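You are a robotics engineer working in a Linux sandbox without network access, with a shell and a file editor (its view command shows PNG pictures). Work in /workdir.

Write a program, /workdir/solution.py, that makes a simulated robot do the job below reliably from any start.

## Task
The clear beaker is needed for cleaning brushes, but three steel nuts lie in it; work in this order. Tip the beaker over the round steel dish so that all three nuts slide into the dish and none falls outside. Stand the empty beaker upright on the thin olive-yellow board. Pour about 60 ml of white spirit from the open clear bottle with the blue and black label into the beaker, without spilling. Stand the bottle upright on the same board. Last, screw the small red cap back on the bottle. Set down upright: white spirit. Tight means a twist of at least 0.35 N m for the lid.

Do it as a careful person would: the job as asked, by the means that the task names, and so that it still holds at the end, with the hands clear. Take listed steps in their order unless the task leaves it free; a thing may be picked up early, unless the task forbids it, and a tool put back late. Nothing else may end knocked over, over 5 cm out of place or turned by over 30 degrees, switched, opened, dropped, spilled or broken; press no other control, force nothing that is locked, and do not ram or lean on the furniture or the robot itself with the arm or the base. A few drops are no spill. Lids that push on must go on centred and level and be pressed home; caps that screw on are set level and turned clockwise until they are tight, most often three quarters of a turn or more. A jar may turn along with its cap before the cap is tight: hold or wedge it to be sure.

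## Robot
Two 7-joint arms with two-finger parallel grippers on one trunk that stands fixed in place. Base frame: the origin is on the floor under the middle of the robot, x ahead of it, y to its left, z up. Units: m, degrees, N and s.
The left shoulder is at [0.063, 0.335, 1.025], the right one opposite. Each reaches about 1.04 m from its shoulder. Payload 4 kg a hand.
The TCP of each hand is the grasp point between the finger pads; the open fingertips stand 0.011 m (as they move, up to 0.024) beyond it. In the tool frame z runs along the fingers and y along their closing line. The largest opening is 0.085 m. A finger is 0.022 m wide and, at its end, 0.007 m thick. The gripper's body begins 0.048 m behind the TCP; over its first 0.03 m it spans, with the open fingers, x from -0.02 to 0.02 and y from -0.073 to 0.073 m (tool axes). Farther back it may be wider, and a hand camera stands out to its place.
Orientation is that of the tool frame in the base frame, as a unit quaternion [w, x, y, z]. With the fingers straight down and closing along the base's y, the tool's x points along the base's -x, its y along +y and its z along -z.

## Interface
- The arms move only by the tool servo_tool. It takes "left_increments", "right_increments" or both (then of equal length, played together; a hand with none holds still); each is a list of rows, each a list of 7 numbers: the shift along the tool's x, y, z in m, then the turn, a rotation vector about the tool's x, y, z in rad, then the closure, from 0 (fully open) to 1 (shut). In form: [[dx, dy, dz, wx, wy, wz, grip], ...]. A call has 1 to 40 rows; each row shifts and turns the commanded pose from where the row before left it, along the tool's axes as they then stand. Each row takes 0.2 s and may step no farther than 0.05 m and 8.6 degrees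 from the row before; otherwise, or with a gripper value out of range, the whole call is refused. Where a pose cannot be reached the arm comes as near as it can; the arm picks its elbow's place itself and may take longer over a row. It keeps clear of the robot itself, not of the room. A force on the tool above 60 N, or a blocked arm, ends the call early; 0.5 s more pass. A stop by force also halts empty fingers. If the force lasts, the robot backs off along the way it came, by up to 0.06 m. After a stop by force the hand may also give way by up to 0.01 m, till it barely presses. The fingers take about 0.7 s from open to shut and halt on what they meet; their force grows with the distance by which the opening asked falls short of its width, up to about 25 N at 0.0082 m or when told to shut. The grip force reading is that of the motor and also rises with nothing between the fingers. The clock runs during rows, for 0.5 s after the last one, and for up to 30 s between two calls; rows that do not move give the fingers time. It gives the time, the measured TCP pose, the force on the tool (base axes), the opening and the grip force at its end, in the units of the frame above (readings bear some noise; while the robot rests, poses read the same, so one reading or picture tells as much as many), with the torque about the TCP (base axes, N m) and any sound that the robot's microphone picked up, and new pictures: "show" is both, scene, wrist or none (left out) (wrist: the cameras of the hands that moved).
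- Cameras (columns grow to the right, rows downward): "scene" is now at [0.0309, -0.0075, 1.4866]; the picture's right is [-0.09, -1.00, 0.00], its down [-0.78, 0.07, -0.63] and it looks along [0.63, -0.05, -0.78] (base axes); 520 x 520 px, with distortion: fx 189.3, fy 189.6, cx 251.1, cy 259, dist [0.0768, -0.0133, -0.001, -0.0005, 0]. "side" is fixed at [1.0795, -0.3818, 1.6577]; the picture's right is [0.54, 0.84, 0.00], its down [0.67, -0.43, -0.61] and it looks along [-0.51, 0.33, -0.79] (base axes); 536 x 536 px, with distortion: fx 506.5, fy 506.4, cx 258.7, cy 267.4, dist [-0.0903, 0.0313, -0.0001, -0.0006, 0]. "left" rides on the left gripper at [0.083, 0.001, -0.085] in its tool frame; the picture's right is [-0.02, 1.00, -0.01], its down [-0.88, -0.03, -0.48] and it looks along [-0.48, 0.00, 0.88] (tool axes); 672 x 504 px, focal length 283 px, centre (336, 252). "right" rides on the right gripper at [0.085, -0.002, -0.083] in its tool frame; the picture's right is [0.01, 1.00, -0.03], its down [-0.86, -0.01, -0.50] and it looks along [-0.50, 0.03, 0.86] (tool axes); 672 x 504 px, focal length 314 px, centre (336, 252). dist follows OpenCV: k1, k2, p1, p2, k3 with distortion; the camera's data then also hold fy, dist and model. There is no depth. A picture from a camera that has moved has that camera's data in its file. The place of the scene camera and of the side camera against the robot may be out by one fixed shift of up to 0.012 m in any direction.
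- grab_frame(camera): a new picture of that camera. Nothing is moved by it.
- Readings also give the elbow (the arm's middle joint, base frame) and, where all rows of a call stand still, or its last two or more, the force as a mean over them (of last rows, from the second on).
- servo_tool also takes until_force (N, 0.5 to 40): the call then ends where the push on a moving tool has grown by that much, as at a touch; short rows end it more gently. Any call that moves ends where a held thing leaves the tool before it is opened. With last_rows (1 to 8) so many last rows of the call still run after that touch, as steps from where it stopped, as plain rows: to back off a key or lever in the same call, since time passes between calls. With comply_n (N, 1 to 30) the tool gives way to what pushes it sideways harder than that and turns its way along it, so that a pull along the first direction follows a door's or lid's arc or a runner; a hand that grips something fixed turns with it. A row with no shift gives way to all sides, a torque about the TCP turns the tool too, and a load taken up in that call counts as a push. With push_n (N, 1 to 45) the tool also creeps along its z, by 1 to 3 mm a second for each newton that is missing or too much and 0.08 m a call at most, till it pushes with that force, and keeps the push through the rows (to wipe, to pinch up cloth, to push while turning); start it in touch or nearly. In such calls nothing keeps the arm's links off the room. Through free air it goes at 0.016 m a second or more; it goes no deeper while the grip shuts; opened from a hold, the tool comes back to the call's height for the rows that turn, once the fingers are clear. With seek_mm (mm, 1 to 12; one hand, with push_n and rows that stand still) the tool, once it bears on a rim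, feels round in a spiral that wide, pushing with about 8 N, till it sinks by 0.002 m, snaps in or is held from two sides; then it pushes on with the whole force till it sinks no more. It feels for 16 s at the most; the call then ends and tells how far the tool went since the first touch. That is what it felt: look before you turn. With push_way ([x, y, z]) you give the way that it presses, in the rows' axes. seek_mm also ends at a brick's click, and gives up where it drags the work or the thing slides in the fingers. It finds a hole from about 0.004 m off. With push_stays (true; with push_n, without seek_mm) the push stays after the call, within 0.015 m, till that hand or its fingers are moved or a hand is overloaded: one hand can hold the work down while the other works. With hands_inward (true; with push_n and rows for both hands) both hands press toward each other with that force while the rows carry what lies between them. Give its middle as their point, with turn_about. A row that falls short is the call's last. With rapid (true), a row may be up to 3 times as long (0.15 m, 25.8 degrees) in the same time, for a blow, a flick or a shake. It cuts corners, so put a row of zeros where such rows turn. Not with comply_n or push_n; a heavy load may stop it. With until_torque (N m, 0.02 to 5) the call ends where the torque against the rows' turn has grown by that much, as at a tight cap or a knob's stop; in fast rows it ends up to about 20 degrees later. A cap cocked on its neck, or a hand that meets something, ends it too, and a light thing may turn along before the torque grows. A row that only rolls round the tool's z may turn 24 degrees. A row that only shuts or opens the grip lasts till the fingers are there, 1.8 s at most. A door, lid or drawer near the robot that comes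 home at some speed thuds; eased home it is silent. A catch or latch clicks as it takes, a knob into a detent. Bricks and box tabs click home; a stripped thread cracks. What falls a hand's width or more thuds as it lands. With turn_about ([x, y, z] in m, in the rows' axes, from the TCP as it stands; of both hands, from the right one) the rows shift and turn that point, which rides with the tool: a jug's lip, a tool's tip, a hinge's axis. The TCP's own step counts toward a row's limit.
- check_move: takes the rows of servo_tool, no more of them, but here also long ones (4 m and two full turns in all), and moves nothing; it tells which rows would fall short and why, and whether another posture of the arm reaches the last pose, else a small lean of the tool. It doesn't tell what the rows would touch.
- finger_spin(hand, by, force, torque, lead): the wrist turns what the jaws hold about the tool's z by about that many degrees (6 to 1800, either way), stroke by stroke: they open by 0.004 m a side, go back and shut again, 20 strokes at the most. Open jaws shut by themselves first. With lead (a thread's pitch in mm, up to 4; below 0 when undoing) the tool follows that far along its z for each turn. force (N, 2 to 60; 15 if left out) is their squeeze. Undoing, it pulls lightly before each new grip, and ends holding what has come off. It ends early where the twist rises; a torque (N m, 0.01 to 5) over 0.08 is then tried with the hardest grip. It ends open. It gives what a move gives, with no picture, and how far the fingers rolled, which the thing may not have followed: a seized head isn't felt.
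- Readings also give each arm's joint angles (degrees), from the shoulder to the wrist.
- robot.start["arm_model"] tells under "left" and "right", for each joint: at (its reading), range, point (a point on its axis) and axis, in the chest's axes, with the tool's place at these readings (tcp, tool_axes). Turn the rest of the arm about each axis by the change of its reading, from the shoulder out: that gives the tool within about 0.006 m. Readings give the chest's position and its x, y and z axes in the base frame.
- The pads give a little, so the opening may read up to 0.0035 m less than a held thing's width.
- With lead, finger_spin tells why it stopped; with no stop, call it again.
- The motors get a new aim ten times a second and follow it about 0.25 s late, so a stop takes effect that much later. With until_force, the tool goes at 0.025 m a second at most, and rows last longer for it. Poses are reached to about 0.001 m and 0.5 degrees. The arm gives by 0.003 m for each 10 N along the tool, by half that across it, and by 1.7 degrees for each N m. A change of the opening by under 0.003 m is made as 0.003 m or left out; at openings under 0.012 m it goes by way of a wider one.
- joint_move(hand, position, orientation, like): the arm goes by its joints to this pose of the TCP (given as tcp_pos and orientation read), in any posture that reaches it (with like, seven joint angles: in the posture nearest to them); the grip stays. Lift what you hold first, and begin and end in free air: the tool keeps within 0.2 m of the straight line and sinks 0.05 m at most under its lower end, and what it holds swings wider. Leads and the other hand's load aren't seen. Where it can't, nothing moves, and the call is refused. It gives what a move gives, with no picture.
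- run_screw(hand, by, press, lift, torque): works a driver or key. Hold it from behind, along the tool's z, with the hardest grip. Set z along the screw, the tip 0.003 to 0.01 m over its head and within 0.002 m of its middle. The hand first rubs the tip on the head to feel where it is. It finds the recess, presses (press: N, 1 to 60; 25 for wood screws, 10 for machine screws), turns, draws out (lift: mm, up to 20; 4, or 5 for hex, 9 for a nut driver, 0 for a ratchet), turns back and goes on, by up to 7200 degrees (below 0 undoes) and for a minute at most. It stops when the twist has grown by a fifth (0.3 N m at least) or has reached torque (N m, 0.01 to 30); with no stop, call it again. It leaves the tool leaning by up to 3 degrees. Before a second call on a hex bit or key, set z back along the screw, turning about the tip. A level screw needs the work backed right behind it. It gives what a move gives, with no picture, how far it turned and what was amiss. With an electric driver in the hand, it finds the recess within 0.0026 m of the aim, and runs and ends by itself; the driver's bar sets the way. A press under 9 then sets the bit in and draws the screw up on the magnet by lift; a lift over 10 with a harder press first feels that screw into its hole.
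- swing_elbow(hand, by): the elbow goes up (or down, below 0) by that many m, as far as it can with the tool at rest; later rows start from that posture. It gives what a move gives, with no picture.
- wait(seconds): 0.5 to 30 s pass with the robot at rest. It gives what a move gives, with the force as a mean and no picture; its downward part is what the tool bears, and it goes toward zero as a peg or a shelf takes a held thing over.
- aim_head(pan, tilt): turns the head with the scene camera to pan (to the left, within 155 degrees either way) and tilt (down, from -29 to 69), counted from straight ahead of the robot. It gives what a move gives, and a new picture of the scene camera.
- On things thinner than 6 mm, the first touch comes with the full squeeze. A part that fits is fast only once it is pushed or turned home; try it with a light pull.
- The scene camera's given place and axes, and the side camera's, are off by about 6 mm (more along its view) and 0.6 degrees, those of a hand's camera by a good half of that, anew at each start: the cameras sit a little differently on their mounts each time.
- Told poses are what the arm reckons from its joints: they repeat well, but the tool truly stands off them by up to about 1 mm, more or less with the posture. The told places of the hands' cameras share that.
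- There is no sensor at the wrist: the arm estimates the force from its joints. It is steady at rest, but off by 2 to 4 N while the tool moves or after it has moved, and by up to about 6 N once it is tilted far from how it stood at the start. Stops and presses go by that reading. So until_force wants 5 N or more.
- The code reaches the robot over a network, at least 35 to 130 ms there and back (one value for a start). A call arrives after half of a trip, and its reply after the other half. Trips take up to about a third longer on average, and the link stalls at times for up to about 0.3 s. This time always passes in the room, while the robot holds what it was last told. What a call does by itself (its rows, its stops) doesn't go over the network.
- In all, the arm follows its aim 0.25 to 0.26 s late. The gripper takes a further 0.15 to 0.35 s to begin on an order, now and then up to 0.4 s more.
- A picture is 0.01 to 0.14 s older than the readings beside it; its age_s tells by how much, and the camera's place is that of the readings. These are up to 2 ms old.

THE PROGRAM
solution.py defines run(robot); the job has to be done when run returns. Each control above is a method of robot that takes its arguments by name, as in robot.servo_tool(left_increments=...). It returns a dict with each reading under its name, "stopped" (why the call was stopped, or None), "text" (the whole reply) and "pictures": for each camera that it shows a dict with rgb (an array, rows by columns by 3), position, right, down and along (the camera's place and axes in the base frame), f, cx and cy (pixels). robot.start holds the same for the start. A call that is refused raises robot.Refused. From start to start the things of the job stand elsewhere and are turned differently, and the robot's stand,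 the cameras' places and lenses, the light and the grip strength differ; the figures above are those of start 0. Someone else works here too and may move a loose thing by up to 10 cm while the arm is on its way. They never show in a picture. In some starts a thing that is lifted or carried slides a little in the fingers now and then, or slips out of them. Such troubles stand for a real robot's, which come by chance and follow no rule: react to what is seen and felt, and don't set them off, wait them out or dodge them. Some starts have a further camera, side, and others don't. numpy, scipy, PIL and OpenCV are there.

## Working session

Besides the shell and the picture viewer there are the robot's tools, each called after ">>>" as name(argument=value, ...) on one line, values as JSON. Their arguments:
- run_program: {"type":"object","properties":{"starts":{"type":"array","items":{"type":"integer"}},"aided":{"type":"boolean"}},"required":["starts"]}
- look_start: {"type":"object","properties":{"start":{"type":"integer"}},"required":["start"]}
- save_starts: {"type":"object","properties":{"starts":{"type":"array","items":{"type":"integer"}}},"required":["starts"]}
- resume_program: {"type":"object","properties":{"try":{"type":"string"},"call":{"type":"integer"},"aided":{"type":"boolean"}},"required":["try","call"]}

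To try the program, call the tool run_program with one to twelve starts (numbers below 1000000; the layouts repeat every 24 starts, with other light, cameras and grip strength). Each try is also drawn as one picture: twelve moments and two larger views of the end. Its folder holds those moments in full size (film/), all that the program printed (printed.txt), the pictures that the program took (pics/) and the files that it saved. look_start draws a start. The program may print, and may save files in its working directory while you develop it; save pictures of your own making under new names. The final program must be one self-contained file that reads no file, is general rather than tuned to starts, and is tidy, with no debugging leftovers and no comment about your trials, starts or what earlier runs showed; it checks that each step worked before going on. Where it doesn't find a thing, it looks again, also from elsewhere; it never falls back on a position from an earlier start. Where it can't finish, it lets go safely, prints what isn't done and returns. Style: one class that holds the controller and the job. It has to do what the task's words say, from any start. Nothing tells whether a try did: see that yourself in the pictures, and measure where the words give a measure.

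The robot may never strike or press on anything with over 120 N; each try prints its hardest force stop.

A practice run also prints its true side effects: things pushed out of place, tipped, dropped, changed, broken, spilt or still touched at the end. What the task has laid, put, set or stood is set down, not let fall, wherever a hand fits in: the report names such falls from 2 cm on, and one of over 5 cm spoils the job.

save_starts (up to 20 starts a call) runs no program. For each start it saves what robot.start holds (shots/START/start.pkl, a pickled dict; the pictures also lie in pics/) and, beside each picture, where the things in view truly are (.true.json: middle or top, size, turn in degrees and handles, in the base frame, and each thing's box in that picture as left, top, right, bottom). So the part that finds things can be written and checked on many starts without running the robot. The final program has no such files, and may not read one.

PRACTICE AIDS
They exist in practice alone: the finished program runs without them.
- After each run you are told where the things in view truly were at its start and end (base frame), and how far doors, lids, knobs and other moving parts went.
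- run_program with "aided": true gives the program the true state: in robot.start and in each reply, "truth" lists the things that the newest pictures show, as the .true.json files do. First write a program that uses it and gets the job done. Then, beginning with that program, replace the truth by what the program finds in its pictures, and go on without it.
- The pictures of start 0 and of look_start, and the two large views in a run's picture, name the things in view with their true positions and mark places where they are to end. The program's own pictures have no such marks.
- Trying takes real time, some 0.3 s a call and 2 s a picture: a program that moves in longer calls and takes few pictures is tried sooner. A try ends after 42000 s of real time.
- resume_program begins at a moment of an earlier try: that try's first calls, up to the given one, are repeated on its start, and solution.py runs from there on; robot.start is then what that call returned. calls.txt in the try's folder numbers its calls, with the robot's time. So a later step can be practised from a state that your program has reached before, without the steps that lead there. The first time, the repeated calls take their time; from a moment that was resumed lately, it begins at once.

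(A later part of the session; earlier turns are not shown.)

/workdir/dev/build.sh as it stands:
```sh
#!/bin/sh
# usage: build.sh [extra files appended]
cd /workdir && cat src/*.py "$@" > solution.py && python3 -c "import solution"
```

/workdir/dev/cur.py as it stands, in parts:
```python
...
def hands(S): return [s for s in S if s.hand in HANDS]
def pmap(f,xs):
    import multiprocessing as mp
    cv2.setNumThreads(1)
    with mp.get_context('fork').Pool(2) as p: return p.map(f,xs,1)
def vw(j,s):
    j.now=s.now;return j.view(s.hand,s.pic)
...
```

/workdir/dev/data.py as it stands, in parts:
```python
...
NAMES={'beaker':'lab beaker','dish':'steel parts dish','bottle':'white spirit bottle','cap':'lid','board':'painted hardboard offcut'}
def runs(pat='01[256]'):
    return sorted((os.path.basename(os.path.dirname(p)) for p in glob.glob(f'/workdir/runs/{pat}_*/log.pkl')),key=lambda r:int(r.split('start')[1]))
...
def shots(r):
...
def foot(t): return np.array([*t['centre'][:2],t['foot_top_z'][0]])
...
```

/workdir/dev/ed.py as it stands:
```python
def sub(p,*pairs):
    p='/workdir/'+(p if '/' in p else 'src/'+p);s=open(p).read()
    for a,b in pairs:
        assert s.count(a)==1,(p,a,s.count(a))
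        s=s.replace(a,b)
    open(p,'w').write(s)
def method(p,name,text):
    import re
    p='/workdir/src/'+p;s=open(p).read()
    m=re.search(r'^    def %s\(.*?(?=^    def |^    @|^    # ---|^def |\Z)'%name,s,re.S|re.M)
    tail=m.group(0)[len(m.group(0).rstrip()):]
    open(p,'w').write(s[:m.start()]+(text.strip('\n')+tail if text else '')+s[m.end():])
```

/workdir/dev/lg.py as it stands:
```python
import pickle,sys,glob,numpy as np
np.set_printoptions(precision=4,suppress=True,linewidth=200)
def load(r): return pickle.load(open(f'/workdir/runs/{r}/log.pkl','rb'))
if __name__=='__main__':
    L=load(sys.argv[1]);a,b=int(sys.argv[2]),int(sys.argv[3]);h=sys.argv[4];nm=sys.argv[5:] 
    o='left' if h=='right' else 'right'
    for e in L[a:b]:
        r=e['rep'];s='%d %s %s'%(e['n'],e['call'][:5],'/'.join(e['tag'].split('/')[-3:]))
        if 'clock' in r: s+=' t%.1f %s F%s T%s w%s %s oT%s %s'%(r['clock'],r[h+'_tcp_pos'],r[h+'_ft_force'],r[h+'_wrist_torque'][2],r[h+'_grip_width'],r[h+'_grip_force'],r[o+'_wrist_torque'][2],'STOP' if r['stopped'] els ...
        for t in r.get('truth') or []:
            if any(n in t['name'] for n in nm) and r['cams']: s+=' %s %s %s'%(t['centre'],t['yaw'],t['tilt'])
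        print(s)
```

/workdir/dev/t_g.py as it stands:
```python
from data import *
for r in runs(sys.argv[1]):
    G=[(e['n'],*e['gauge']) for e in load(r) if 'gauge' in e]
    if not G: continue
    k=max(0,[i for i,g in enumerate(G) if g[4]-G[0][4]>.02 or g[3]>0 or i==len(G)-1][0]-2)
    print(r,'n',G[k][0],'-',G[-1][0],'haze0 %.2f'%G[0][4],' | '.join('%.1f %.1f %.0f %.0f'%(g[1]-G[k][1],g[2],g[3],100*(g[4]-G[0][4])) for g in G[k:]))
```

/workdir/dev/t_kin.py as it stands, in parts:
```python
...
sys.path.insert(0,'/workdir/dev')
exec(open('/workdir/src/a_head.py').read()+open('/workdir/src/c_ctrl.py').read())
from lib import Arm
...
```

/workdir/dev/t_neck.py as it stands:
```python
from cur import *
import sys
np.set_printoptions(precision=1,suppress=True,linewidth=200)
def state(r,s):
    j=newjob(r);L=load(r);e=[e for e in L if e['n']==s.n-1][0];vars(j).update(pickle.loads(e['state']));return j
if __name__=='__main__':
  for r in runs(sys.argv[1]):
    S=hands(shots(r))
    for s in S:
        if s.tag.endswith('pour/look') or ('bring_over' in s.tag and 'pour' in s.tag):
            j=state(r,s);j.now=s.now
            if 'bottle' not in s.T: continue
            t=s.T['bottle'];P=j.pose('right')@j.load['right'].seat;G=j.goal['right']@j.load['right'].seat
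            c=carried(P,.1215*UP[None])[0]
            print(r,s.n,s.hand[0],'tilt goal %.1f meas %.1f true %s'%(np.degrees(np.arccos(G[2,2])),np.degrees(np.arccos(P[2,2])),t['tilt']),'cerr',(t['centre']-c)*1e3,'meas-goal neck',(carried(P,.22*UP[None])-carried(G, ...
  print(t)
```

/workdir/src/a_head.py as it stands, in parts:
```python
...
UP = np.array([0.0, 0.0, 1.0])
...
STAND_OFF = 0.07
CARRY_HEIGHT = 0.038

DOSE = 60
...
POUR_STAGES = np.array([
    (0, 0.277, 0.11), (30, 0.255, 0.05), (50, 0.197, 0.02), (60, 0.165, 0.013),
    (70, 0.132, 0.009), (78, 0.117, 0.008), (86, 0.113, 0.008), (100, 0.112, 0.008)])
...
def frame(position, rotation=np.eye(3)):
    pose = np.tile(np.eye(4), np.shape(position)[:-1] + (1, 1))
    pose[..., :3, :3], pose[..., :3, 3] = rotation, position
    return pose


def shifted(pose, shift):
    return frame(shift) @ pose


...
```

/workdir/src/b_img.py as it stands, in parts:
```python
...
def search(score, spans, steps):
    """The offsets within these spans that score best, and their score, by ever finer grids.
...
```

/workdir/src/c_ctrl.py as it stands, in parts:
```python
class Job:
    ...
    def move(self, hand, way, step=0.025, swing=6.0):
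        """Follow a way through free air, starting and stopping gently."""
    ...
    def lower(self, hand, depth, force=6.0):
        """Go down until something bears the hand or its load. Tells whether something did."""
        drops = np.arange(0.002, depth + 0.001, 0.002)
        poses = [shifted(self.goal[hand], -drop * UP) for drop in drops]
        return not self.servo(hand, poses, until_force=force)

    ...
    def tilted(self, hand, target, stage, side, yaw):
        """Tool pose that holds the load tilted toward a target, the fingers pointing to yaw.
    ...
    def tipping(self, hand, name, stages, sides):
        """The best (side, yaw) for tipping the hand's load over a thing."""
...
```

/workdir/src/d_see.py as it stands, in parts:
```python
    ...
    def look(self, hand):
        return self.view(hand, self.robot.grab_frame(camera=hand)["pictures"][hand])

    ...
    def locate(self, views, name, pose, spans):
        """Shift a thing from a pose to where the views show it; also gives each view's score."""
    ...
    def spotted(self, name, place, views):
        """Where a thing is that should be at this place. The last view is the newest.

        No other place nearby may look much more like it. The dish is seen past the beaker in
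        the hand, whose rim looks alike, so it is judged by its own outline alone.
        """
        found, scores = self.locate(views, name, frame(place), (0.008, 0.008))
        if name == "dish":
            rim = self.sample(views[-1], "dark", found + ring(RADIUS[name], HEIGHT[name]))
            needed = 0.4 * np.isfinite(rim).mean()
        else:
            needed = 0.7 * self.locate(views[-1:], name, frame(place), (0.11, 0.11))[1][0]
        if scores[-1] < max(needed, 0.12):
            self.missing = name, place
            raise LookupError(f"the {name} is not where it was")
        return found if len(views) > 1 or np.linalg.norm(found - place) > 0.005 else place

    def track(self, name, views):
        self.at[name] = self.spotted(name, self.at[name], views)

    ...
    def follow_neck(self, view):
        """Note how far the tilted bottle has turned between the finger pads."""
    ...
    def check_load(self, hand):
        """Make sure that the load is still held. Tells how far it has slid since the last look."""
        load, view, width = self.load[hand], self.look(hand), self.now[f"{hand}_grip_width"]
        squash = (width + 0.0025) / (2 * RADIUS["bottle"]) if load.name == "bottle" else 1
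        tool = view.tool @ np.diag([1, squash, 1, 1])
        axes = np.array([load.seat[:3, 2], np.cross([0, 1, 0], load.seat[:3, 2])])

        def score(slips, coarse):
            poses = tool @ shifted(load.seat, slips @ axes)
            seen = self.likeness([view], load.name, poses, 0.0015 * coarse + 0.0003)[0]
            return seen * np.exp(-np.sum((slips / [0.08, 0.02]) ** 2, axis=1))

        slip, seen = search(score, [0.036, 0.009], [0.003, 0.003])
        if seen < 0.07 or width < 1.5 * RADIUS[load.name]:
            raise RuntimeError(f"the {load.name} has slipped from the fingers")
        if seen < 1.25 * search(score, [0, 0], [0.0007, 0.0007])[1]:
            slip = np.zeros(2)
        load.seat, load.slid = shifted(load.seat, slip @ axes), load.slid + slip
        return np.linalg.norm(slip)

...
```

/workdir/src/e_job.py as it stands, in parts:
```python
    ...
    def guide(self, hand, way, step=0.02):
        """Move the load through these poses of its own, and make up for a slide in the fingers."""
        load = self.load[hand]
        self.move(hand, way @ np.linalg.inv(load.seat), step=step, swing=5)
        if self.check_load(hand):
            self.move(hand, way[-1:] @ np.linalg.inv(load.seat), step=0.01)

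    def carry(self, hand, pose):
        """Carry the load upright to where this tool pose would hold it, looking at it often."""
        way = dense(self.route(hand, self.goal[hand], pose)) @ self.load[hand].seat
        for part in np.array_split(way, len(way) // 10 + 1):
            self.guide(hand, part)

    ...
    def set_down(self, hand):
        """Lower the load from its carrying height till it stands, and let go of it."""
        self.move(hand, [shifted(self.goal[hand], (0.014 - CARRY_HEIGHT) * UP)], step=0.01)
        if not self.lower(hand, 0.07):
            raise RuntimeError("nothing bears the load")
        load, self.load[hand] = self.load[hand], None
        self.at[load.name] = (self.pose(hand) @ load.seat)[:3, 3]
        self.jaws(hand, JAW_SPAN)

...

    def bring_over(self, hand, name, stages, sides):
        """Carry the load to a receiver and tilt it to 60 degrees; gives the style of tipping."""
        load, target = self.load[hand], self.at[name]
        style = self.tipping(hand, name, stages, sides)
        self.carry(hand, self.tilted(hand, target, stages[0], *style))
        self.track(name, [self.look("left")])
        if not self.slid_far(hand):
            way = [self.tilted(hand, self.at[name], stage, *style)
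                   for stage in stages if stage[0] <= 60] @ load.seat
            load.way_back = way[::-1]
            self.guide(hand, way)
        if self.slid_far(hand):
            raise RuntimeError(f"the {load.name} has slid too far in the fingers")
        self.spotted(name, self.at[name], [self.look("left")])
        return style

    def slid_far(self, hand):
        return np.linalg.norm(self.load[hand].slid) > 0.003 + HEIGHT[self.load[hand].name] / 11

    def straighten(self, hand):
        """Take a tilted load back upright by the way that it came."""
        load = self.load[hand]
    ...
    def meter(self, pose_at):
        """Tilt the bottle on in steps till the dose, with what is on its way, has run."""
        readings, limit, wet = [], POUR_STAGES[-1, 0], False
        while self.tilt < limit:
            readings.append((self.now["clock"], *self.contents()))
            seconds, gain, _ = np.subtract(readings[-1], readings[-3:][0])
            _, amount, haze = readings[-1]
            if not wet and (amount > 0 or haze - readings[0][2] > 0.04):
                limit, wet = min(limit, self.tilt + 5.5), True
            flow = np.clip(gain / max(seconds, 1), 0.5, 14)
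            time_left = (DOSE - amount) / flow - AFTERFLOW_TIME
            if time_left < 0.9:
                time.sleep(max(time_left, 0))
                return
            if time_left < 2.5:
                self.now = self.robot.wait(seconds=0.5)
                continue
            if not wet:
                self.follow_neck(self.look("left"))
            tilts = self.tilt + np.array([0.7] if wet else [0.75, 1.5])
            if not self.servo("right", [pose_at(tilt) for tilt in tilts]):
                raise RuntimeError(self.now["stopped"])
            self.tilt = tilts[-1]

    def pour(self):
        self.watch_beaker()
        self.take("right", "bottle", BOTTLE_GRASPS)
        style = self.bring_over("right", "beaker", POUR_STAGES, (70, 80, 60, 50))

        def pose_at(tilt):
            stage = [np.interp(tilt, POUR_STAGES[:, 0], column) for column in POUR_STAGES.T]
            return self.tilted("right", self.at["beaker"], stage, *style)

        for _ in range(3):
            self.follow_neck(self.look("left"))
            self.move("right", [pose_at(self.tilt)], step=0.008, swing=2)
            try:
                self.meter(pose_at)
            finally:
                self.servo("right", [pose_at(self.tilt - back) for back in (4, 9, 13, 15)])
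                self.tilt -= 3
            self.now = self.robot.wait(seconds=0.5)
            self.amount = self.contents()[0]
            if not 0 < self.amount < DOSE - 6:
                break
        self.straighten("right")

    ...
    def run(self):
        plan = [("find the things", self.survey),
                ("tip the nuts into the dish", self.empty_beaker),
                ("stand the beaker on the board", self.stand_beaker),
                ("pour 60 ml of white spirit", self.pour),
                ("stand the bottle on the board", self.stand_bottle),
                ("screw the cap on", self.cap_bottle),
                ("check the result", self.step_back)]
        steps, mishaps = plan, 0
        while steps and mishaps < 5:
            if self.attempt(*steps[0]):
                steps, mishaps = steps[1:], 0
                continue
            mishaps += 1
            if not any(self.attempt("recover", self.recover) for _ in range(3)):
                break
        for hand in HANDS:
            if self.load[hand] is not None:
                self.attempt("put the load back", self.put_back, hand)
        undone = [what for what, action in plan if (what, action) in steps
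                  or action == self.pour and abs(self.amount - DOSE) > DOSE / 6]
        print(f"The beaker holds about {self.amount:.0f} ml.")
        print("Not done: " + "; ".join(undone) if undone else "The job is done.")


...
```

```bash
cd /workdir/dev
python3 lg.py 026_start102 18 36 left beaker | cut -c1-150; echo; python3 lg.py 026_start105 20 72 left beaker | grep -v jaws | cut -c1-130; python3 - <<'E'
from data import *
for r in runs('026'):
    best=None;L=load(r)
    for e in L:
        T=e['rep'].get('truth') or [];N=[t['centre'] for t in T if 'nut' in t['name']];D=[t for t in T if 'dish' in t['name']]
        if len(N)==3 and D: best=(e['n'],(np.linalg.norm((np.array(N)-D[0]['centre'])[:,:2],axis=1)*1e3).round())
    sz={t['name'][-6:]:t['size'] for e in L[:14] for t in e['rep'].get('truth') or [] if t['name'] in NAMES.values()}
    print(r,best,sz if r[-2:] in('97','05','09') else '')
E
```

```text
18 grab_ take/approach/look [0.552, -0.029, 0.802] -3.0 0
19 servo move/servo/servo t70.0 [0.5541, -0.0294, 0.8054] F[-2.0, 1.3, 1.1] T0.28 w0.0853 0.0 oT0.01 
20 servo jaws/servo/servo t72.1 [0.5543, -0.0293, 0.8056] F[-1.9, 1.4, 1.1] T0.26 w0.0693 40.4 oT0.01 
21 servo jaws/servo/servo t73.1 [0.5543, -0.0293, 0.8056] F[-1.9, 1.4, 1.1] T0.25 w0.0693 41.0 oT0.01 
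22 servo move/servo/servo t76.0 [0.5543, -0.0292, 0.844] F[-1.5, 0.6, -1.0] T0.11 w0.0693 40.2 oT0.02 
23 grab_ check_load/check_load/look [0.553, -0.029, 0.802] -8.0 0
24 servo move/servo/servo t77.8 [0.5538, -0.0288, 0.8811] F[-1.0, 2.0, -3.4] T-0.04 w0.0693 40.0 oT0.0 
25 check bring_over/tipping/reachable
26 servo move/servo/servo t80.4 [0.5747, 0.0715, 0.9113] F[1.1, -1.1, -1.9] T-0.01 w0.0687 40.4 oT0.02 
27 grab_ check_load/check_load/look [0.573, 0.072, 0.869] -3.0 1
28 servo move/servo/servo t83.0 [0.6035, 0.2155, 0.9108] F[-0.8, 1.9, -1.6] T0.01 w0.0687 39.9 oT0.06 
29 grab_ check_load/check_load/look [0.602, 0.216, 0.869] 5.0 1
30 servo move/servo/servo t85.7 [0.6326, 0.3592, 0.911] F[0.3, 0.9, -0.3] T0.0 w0.0687 40.5 oT0.09 
31 grab_ check_load/check_load/look [0.631, 0.359, 0.869] 12.0 0
32 servo move/servo/servo t88.1 [0.6552, 0.4694, 0.8913] F[-1.3, 0.2, 0.2] T0.11 w0.0687 40.1 oT0.04 
33 grab_ check_load/check_load/look [0.653, 0.469, 0.849] 18.0 1
34 grab_ empty_beaker/bring_over/look [0.653, 0.469, 0.849] 18.0 1
35 servo jaws/servo/servo t89.3 [0.6551, 0.4686, 0.8913] F[-1.2, 0.3, 0.9] T0.1 w0.0687 40.6 oT0.04 

22 servo move/servo/servo t77.7 [0.6132, 0.082, 0.8435] F[-3.2, 0.2, 0.4] T0.06 w0.0696 41.2 oT-0.16 
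23 grab_ check_load/check_load/look [0.612, 0.084, 0.84] -42.0 0
24 check bring_over/tipping/reachable
25 servo move/servo/servo t80.9 [0.6512, 0.1465, 0.8557] F[-0.9, 2.0, 0.6] T-0.19 w0.07 41.8 oT-0.16 
26 grab_ check_load/check_load/look [0.648, 0.146, 0.812] -2.0 1
27 servo move/servo/servo t82.8 [0.6519, 0.1467, 0.8953] F[-1.4, 0.8, 0.9] T-0.16 w0.07 42.2 oT-0.16 
28 servo move/servo/servo t85.7 [0.6949, 0.2227, 0.8943] F[0.5, 0.8, -1.3] T-0.1 w0.07 42.1 oT-0.16 
29 grab_ check_load/check_load/look [0.692, 0.22, 0.85] 39.0 1
30 grab_ empty_beaker/bring_over/look [0.692, 0.22, 0.85] 39.0 1
33 servo move/servo/servo t90.4 [0.6582, 0.158, 0.8894] F[-0.2, 2.5, 0.4] T-0.48 w0.07 42.0 oT-0.15 
34 grab_ check_load/check_load/look [0.655, 0.157, 0.845] 4.0 1
35 servo move/servo/servo t93.3 [0.6144, 0.081, 0.8829] F[-1.8, -0.8, 0.0] T0.29 w0.07 42.0 oT-0.16 
36 grab_ check_load/check_load/look [0.612, 0.083, 0.839] -38.0 1
37 servo move/servo/servo t95.0 [0.6141, 0.0807, 0.8593] F[-2.9, 1.6, 0.6] T0.05 w0.07 41.6 oT-0.16 
38 servo lower/servo/servo t97.6 [0.6145, 0.0806, 0.8462] F[-3.6, 0.5, 1.8] T0.31 w0.07 41.4 oT-0.16 STOP
43 servo move/servo/servo t105.2 [0.543, 0.1515, 0.9557] F[-1.4, -0.6, 1.8] T-0.01 w0.0851 0.1 oT-0.1 
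44 joint approach/travel/swing_to t106.5 [0.5426, 0.152, 0.9162] F[-1.6, 1.8, 1.9] T-0.04 w0.0851 0.1 oT-0.13 
45 grab_ take/approach/look [0.611, 0.083, 0.802] -39.0 0
46 servo move/servo/servo t108.7 [0.5636, 0.1308, 0.8057] F[-2.3, -0.5, 2.1] T0.42 w0.0851 0.1 oT-0.17 
47 grab_ take/approach/look [0.611, 0.083, 0.802] -39.0 0
48 servo move/servo/servo t111.0 [0.6136, 0.0823, 0.8052] F[-2.3, -1.7, 3.6] T0.48 w0.0851 0.0 oT-0.18 
51 servo move/servo/servo t115.9 [0.6129, 0.0827, 0.8432] F[-3.2, 0.9, 1.4] T0.1 w0.0693 41.7 oT-0.19 
52 grab_ check_load/check_load/look [0.612, 0.083, 0.815] -35.0 0
53 servo move/servo/servo t117.6 [0.6112, 0.0836, 0.8683] F[-1.8, 0.0, 1.6] T0.06 w0.0693 41.9 oT-0.19 
54 check bring_over/tipping/reachable
55 servo move/servo/servo t120.4 [0.6482, 0.1473, 0.8807] F[-1.0, 2.0, -0.4] T-0.35 w0.0693 41.8 oT-0.18 
56 grab_ check_load/check_load/look [0.647, 0.147, 0.853] 0.0 0
57 servo move/servo/servo t123.4 [0.6919, 0.2212, 0.8802] F[-0.1, 2.6, 0.7] T-0.31 w0.0689 39.9 oT-0.18 
58 grab_ check_load/check_load/look [0.691, 0.22, 0.852] 44.0 0
59 grab_ empty_beaker/bring_over/look [0.691, 0.22, 0.852] 44.0 0
62 servo move/servo/servo t128.2 [0.6555, 0.1585, 0.8746] F[0.7, 1.8, 0.4] T-0.33 w0.0689 40.5 oT-0.18 
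63 grab_ check_load/check_load/look [0.654, 0.158, 0.847] 9.0 0
64 servo move/servo/servo t131.1 [0.6122, 0.085, 0.8683] F[-3.3, 1.2, 1.4] T0.19 w0.0689 40.1 oT-0.18 
65 grab_ check_load/check_load/look [0.611, 0.086, 0.84] -33.0 1
66 servo move/servo/servo t132.8 [0.612, 0.0841, 0.8446] F[-3.1, 1.0, 1.0] T0.19 w0.0689 39.7 oT-0.19 
67 servo lower/servo/servo t135.7 [0.6116, 0.0838, 0.83] F[-3.7, 0.9, 0.6] T0.21 w0.0689 39.9 oT-0.15 STOP
026_start97 (250, array([54., 56., 34.])) {'beaker': [0.075, 0.071, 0.095], 's dish': [0.15, 0.146, 0.042], 'offcut': [0.115, 0.233, 0.004], 'bottle': [0.076, 0.076, 0.243], 'lid': [0.035, 0.035, 0.022]}
026_start98 (218, array([46., 46., 37.])) 
026_start99 (46, array([50., 42., 23.])) 
026_start102 (302, array([30., 51., 47.])) 
026_start103 (223, array([50., 28., 39.])) 
026_start104 (262, array([44., 32., 53.])) 
026_start105 (314, array([47., 30., 42.])) {'beaker': [0.075, 0.071, 0.095], 's dish': [0.15, 0.146, 0.042], 'offcut': [0.111, 0.245, 0.004], 'bottle': [0.076, 0.076, 0.243], 'lid': [0.035, 0.035, 0.022]}
026_start106 (249, array([17., 35., 50.])) 
026_start108 (44, array([56., 45., 34.])) 
026_start109 (217, array([40., 30., 43.])) {'beaker': [0.075, 0.071, 0.095], 's dish': [0.15, 0.146, 0.042], 'offcut': [0.112, 0.234, 0.004], 'bottle': [0.076, 0.076, 0.243], 'lid': [0.035, 0.035, 0.022]}
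```

```bash
cd /workdir/dev && python3 lg.py 026_start105 67 112 left beaker | grep -v "jaws\|joint" | cut -c1-130; python3 - <<'E'
from t_neck import *
r='026_start105'
np.set_printoptions(precision=3)
for s in hands(shots(r)):
    if 68<s.n<112 and s.tag.endswith('approach/look'):
        j=state(r,s);v=vw(j,s);print(s.n,j.at['beaker'],foot(s.T['beaker']),j.locate([v],'beaker',frame(j.at['beaker']),(.008,.008)),j.locate([v],'beaker',frame(j.at['beaker']),(.11,.11)))
E
python3 t_g.py 026 | python3 -c "
import sys
for l in sys.stdin:
    a,b=l.split('haze0');p=b[6:].split(' | ');print(a[9:13],' | '.join(p[::3][-11:]))"
```

```text
67 servo lower/servo/servo t135.7 [0.6116, 0.0838, 0.83] F[-3.7, 0.9, 0.6] T0.21 w0.0689 39.9 oT-0.15 STOP
72 servo move/servo/servo t143.3 [0.5407, 0.1549, 0.9397] F[-3.3, -0.2, 1.6] T0.17 w0.0851 0.2 oT-0.17 
74 grab_ take/approach/look [0.611, 0.085, 0.802] -33.0 0
75 servo move/servo/servo t146.6 [0.5639, 0.1316, 0.8043] F[-1.9, 1.4, 4.8] T-0.08 w0.0851 0.0 oT-0.13 
76 grab_ take/approach/look [0.611, 0.085, 0.802] -33.0 0
79 servo move/servo/servo t152.0 [0.4924, 0.2022, 0.9154] F[-3.6, 0.1, 3.5] T0.12 w0.0851 0.0 oT-0.1 
83 grab_ find_missing/look_around/look [0.611, 0.085, 0.802] -33.0 0
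85 grab_ find_missing/look_around/look [0.611, 0.085, 0.802] -33.0 0
87 grab_ find_missing/look_around/look [0.611, 0.085, 0.802] -33.0 0
89 grab_ find_missing/look_around/look [0.611, 0.085, 0.802] -33.0 0
91 grab_ find_missing/look_around/look [0.611, 0.085, 0.802] -33.0 0
93 grab_ find_missing/look_around/look [0.611, 0.085, 0.802] -33.0 0
95 grab_ take/approach/look [0.611, 0.085, 0.802] -33.0 0
96 servo move/servo/servo t200.8 [0.5617, 0.1345, 0.8048] F[-3.5, 0.9, 2.5] T0.15 w0.0851 0.1 oT-0.07 
97 grab_ take/approach/look [0.611, 0.085, 0.802] -33.0 0
98 servo move/servo/servo t203.3 [0.6138, 0.0833, 0.8052] F[-4.0, 0.2, 2.2] T0.23 w0.0851 0.0 oT-0.08 
101 servo move/servo/servo t208.2 [0.6134, 0.083, 0.8435] F[-1.5, 1.4, -1.4] T-0.07 w0.0679 41.1 oT-0.08 
102 grab_ check_load/check_load/look [0.612, 0.085, 0.839] -32.0 0
103 check bring_over/tipping/reachable
104 servo move/servo/servo t211.2 [0.6515, 0.1476, 0.8554] F[-2.1, 2.3, 2.4] T-0.32 w0.0679 41.2 oT-0.07 
105 grab_ check_load/check_load/look [0.649, 0.147, 0.852] 3.0 0
106 servo move/servo/servo t214.1 [0.6949, 0.222, 0.8545] F[-0.8, 0.7, 0.6] T-0.12 w0.0675 39.5 oT-0.08 
107 grab_ check_load/check_load/look [0.691, 0.219, 0.849] 47.0 2
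108 grab_ empty_beaker/bring_over/look [0.691, 0.219, 0.849] 47.0 2
109 servo move/servo/servo t218.7 [0.7766, 0.285, 0.854] F[0.3, 0.7, -0.2] T-0.09 w0.0675 39.5 oT-0.11 
110 grab_ check_load/check_load/look [0.778, 0.277, 0.854] 74.0 59
111 grab_ empty_beaker/bring_over/look [0.778, 0.277, 0.854] 74.0 59
74 [0.613 0.082 0.752] [0.611 0.085 0.754] (array([0.613, 0.084, 0.751]), array([0.816], dtype=float32)) (array([0.613, 0.084, 0.751]), array([0.816], dtype=float32))
76 [0.613 0.082 0.752] [0.611 0.085 0.754] (array([0.613, 0.083, 0.753]), array([0.637], dtype=float32)) (array([0.613, 0.083, 0.753]), array([0.637], dtype=float32))
95 [0.612 0.086 0.753] [0.611 0.085 0.754] (array([0.613, 0.084, 0.752]), array([0.783], dtype=float32)) (array([0.613, 0.084, 0.752]), array([0.783], dtype=float32))
97 [0.612 0.086 0.753] [0.611 0.085 0.754] (array([0.613, 0.084, 0.753]), array([0.635], dtype=float32)) (array([0.613, 0.084, 0.753]), array([0.635], dtype=float32))
97 n 5.1 80.6 0 11 | 6.3 81.2 47 19 | 9.9 66.2 38 19 | 12.9 78.0 40 19 | 14.1 79.0 39 19 | 15.3 79.5 40 19 | 16.5 80.4 39 19 | 17.8 81.1 49 19 | 19.3 81.1 54 19 | 20.8 81.1 58 19 | 24.2 66.0 61 19
98 n  0.0 77.1 0 1 | 1.4 78.4 0 10 | 2.5 79.3 0 12 | 3.5 79.8 0 15 | 4.6 80.6 22 20 | 6.0 80.6 35 23 | 7.3 80.6 45 24 | 8.7 80.6 50 23 | 12.2 65.6 56 24
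99 n  0.0 81.6 0 -0 | 1.6 82.9 0 6 | 3.3 84.4 0 10 | 4.6 85.1 36 19 | 6.1 85.1 33 20 | 7.7 85.1 41 20 | 8.9 85.9 58 21 | 12.1 71.0 56 21

102  1.3 83.0 0 10 | 2.3 83.5 27 18 | 3.3 84.4 25 15 | 4.6 84.4 49 20 | 7.3 69.5 53 20 | 10.0 81.3 53 20 | 11.1 82.2 52 20 | 12.1 82.6 58 20 | 13.1 83.3 55 20 | 14.1 84.1 57 20 | 16.8 69.2 60 20
103   0.0 76.8 0 -0 | 1.5 78.6 0 9 | 2.6 79.0 0 10 | 3.7 80.0 28 18 | 5.2 80.0 29 20 | 6.7 80.0 48 23 | 7.8 80.3 47 22 | 9.2 80.3 43 23 | 10.6 80.3 62 23 | 13.5 65.6 59 22
104  13.4 78.2 54 20 | 14.4 78.9 54 20 | 15.4 79.6 53 20 | 16.3 80.3 55 21 | 17.6 80.3 57 20 | 18.9 80.3 59 21 | 20.1 80.3 59 21 | 21.4 80.3 60 20 | 22.7 80.3 59 21 | 24.0 80.3 61 21 | 26.7 65.4 60 21
105   0.0 80.0 0 -0 | 1.5 81.6 0 5 | 2.9 83.0 16 10 | 4.2 83.7 27 14 | 5.3 84.4 26 19 | 6.5 85.1 48 22 | 8.0 85.1 56 22 | 10.8 70.1 57 22

106  5.5 79.7 0 16 | 6.7 80.2 36 23 | 8.0 80.2 46 24 | 11.0 65.5 50 23 | 13.8 77.3 50 23 | 15.2 78.2 50 23 | 16.2 78.8 52 23 | 17.2 79.6 53 24 | 18.2 80.2 61 23 | 19.3 81.0 67 24 | 22.0 65.9 66 23
108  3.7 83.0 29 15 | 5.0 83.6 28 22 | 6.5 83.6 52 23 | 9.7 68.6 46 22 | 12.6 80.5 52 23 | 13.8 81.3 50 22 | 15.0 81.8 50 22 | 16.2 82.9 53 23 | 17.3 83.2 56 23 | 18.4 84.2 53 24 | 21.5 69.4 65 23
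109   0.0 79.9 0 -0 | 1.6 81.6 0 5 | 3.0 82.8 0 8 | 4.0 84.0 0 11 | 5.2 84.3 32 21 | 6.3 85.2 39 24 | 7.6 85.1 44 23 | 11.0 70.1 54 24
```

```bash
cd /workdir/dev && cat > t_two.py <<'E'
from t_neck import *
np.set_printoptions(precision=2)
def f(r):
    S=[s for s in hands(shots(r)) if s.tag.endswith('approach/look')];o=[]
    for a,b in zip(S,S[1:]):
        n='beaker' if 'beaker' in a.tag else 'bottle'
        if b.n-a.n>3 or n not in b.T: continue
        j=state(r,b);V=[vw(j,a),vw(j,b)];p,sc=j.locate(V,n,frame(j.at[n]),(.008,.008));one=[j.locate([v],n,frame(j.at[n]),(.008,.008)) for v in V]
        o.append((sc[1]/one[1][1][0],r,b.n,n,sc,np.array([x[1][0] for x in one]),((p-foot(b.T[n]))*1e3).round(),((one[1][0]-p)*1e3).round(1)))
    return o
A=sorted(sum(pmap(f,runs('02[456]')),[]),key=lambda a:a[0])
for a in A[:8]: print('%.2f'%a[0],*a[1:])
print(len(A),np.abs([a[6] for a in A]).max(0))
E
python3 t_two.py
```

```text
0.68 026_start105 76 beaker [0.81 0.44] [0.82 0.64] [ 2. -1. -2.] [ 0.2 -0.9  1.2]
0.75 026_start105 47 beaker [0.77 0.47] [0.78 0.63] [ 2. -1. -2.] [ 0.6 -0.8  1.1]
0.80 026_start105 18 beaker [0.8  0.52] [0.8  0.65] [ 2. -2. -2.] [ 0.1 -0.4  1.2]
0.86 024_start9 34 beaker [0.84 0.52] [0.85 0.6 ] [ 1. -2. -0.] [-0.1 -0.1  1. ]
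0.87 026_start102 18 beaker [0.86 0.58] [0.86 0.67] [ 2. -0. -2.] [ 0.3 -0.3  1.3]
0.87 026_start109 18 beaker [0.78 0.56] [0.8  0.65] [ 2.  1. -0.] [-0.6  0.3  0.9]
0.87 026_start108 18 beaker [0.8  0.35] [0.8 0.4] [ 2.  1. -1.] [ 5.2 -1.7 -4. ]
0.87 024_start17 135 beaker [0.74 0.56] [0.78 0.64] [-1. -2. -1.] [ 0.6 -0.5  0.3]
72 [2. 3. 3.]
```

```bash
cd /workdir/dev && python3 - <<'E'
from ed import *
sub('d_see.py',('''            needed = 0.7 * self.locate(views[-1:], name, frame(place), (0.11, 0.11))[1][0]
''','''            rival, (its_score,) = self.locate(views[-1:], name, frame(place), (0.11, 0.11))
            needed = 0.7 * its_score if np.linalg.norm(rival - found) > 0.01 else 0
'''),('search(score, [0.036, 0.009], [0.003, 0.003])','search(score, [0.042, 0.009], [0.003, 0.003])'))
sub('a_head.py',('CARRY_HEIGHT = 0.038','CARRY_HEIGHT = 0.046'),('(0, 0.277, 0.11)','(0, 0.285, 0.11)'))
sub('e_job.py',('len(way) // 10 + 1','len(way) // 7 + 1'),
('''        self.move(hand, [shifted(self.goal[hand], (0.014 - CARRY_HEIGHT) * UP)], step=0.01)
        if not self.lower(hand, 0.07):
''','''        if not (self.lower(hand, CARRY_HEIGHT - 0.014, force=15) or self.lower(hand, 0.07)):
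'''),
('''            if not wet:
                self.follow_neck(self.look("left"))
            tilts = self.tilt + np.array([0.7] if wet else [0.75, 1.5])
''','''            if wet:
                tilts = [self.tilt + (0.7 if amount < 0.75 * DOSE else 0.35)]
            else:
                self.follow_neck(self.look("left"))
                tilts = [self.tilt + 0.75, self.tilt + 1.5]
'''),('self.tilt -= 3','self.tilt -= 2'),('self.amount < DOSE - 6','self.amount < DOSE - 5'),('mishaps < 5','mishaps < 7'))
method('e_job.py','bring_over','''
    def bring_over(self, hand, name, stages, sides):
        """Carry the load to a receiver and tilt it to 60 degrees; gives the style of tipping."""
        def check_grip():
            if self.slid_far(hand):
                raise RuntimeError(f"the {load.name} has slid too far in the fingers")

        load = self.load[hand]
        check_grip()
        style = self.tipping(hand, name, stages, sides)
        self.carry(hand, self.tilted(hand, self.at[name], stages[0], *style))
        check_grip()
        self.track(name, [self.look("left")])
        way = [self.tilted(hand, self.at[name], stage, *style)
               for stage in stages if stage[0] <= 60] @ load.seat
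        load.way_back = way[::-1]
        self.guide(hand, way)
        check_grip()
        self.spotted(name, self.at[name], [self.look("left")])
        return style
''')
E
cd .. && dev/build.sh dev/wrap.py
```

```text
(no output)
```

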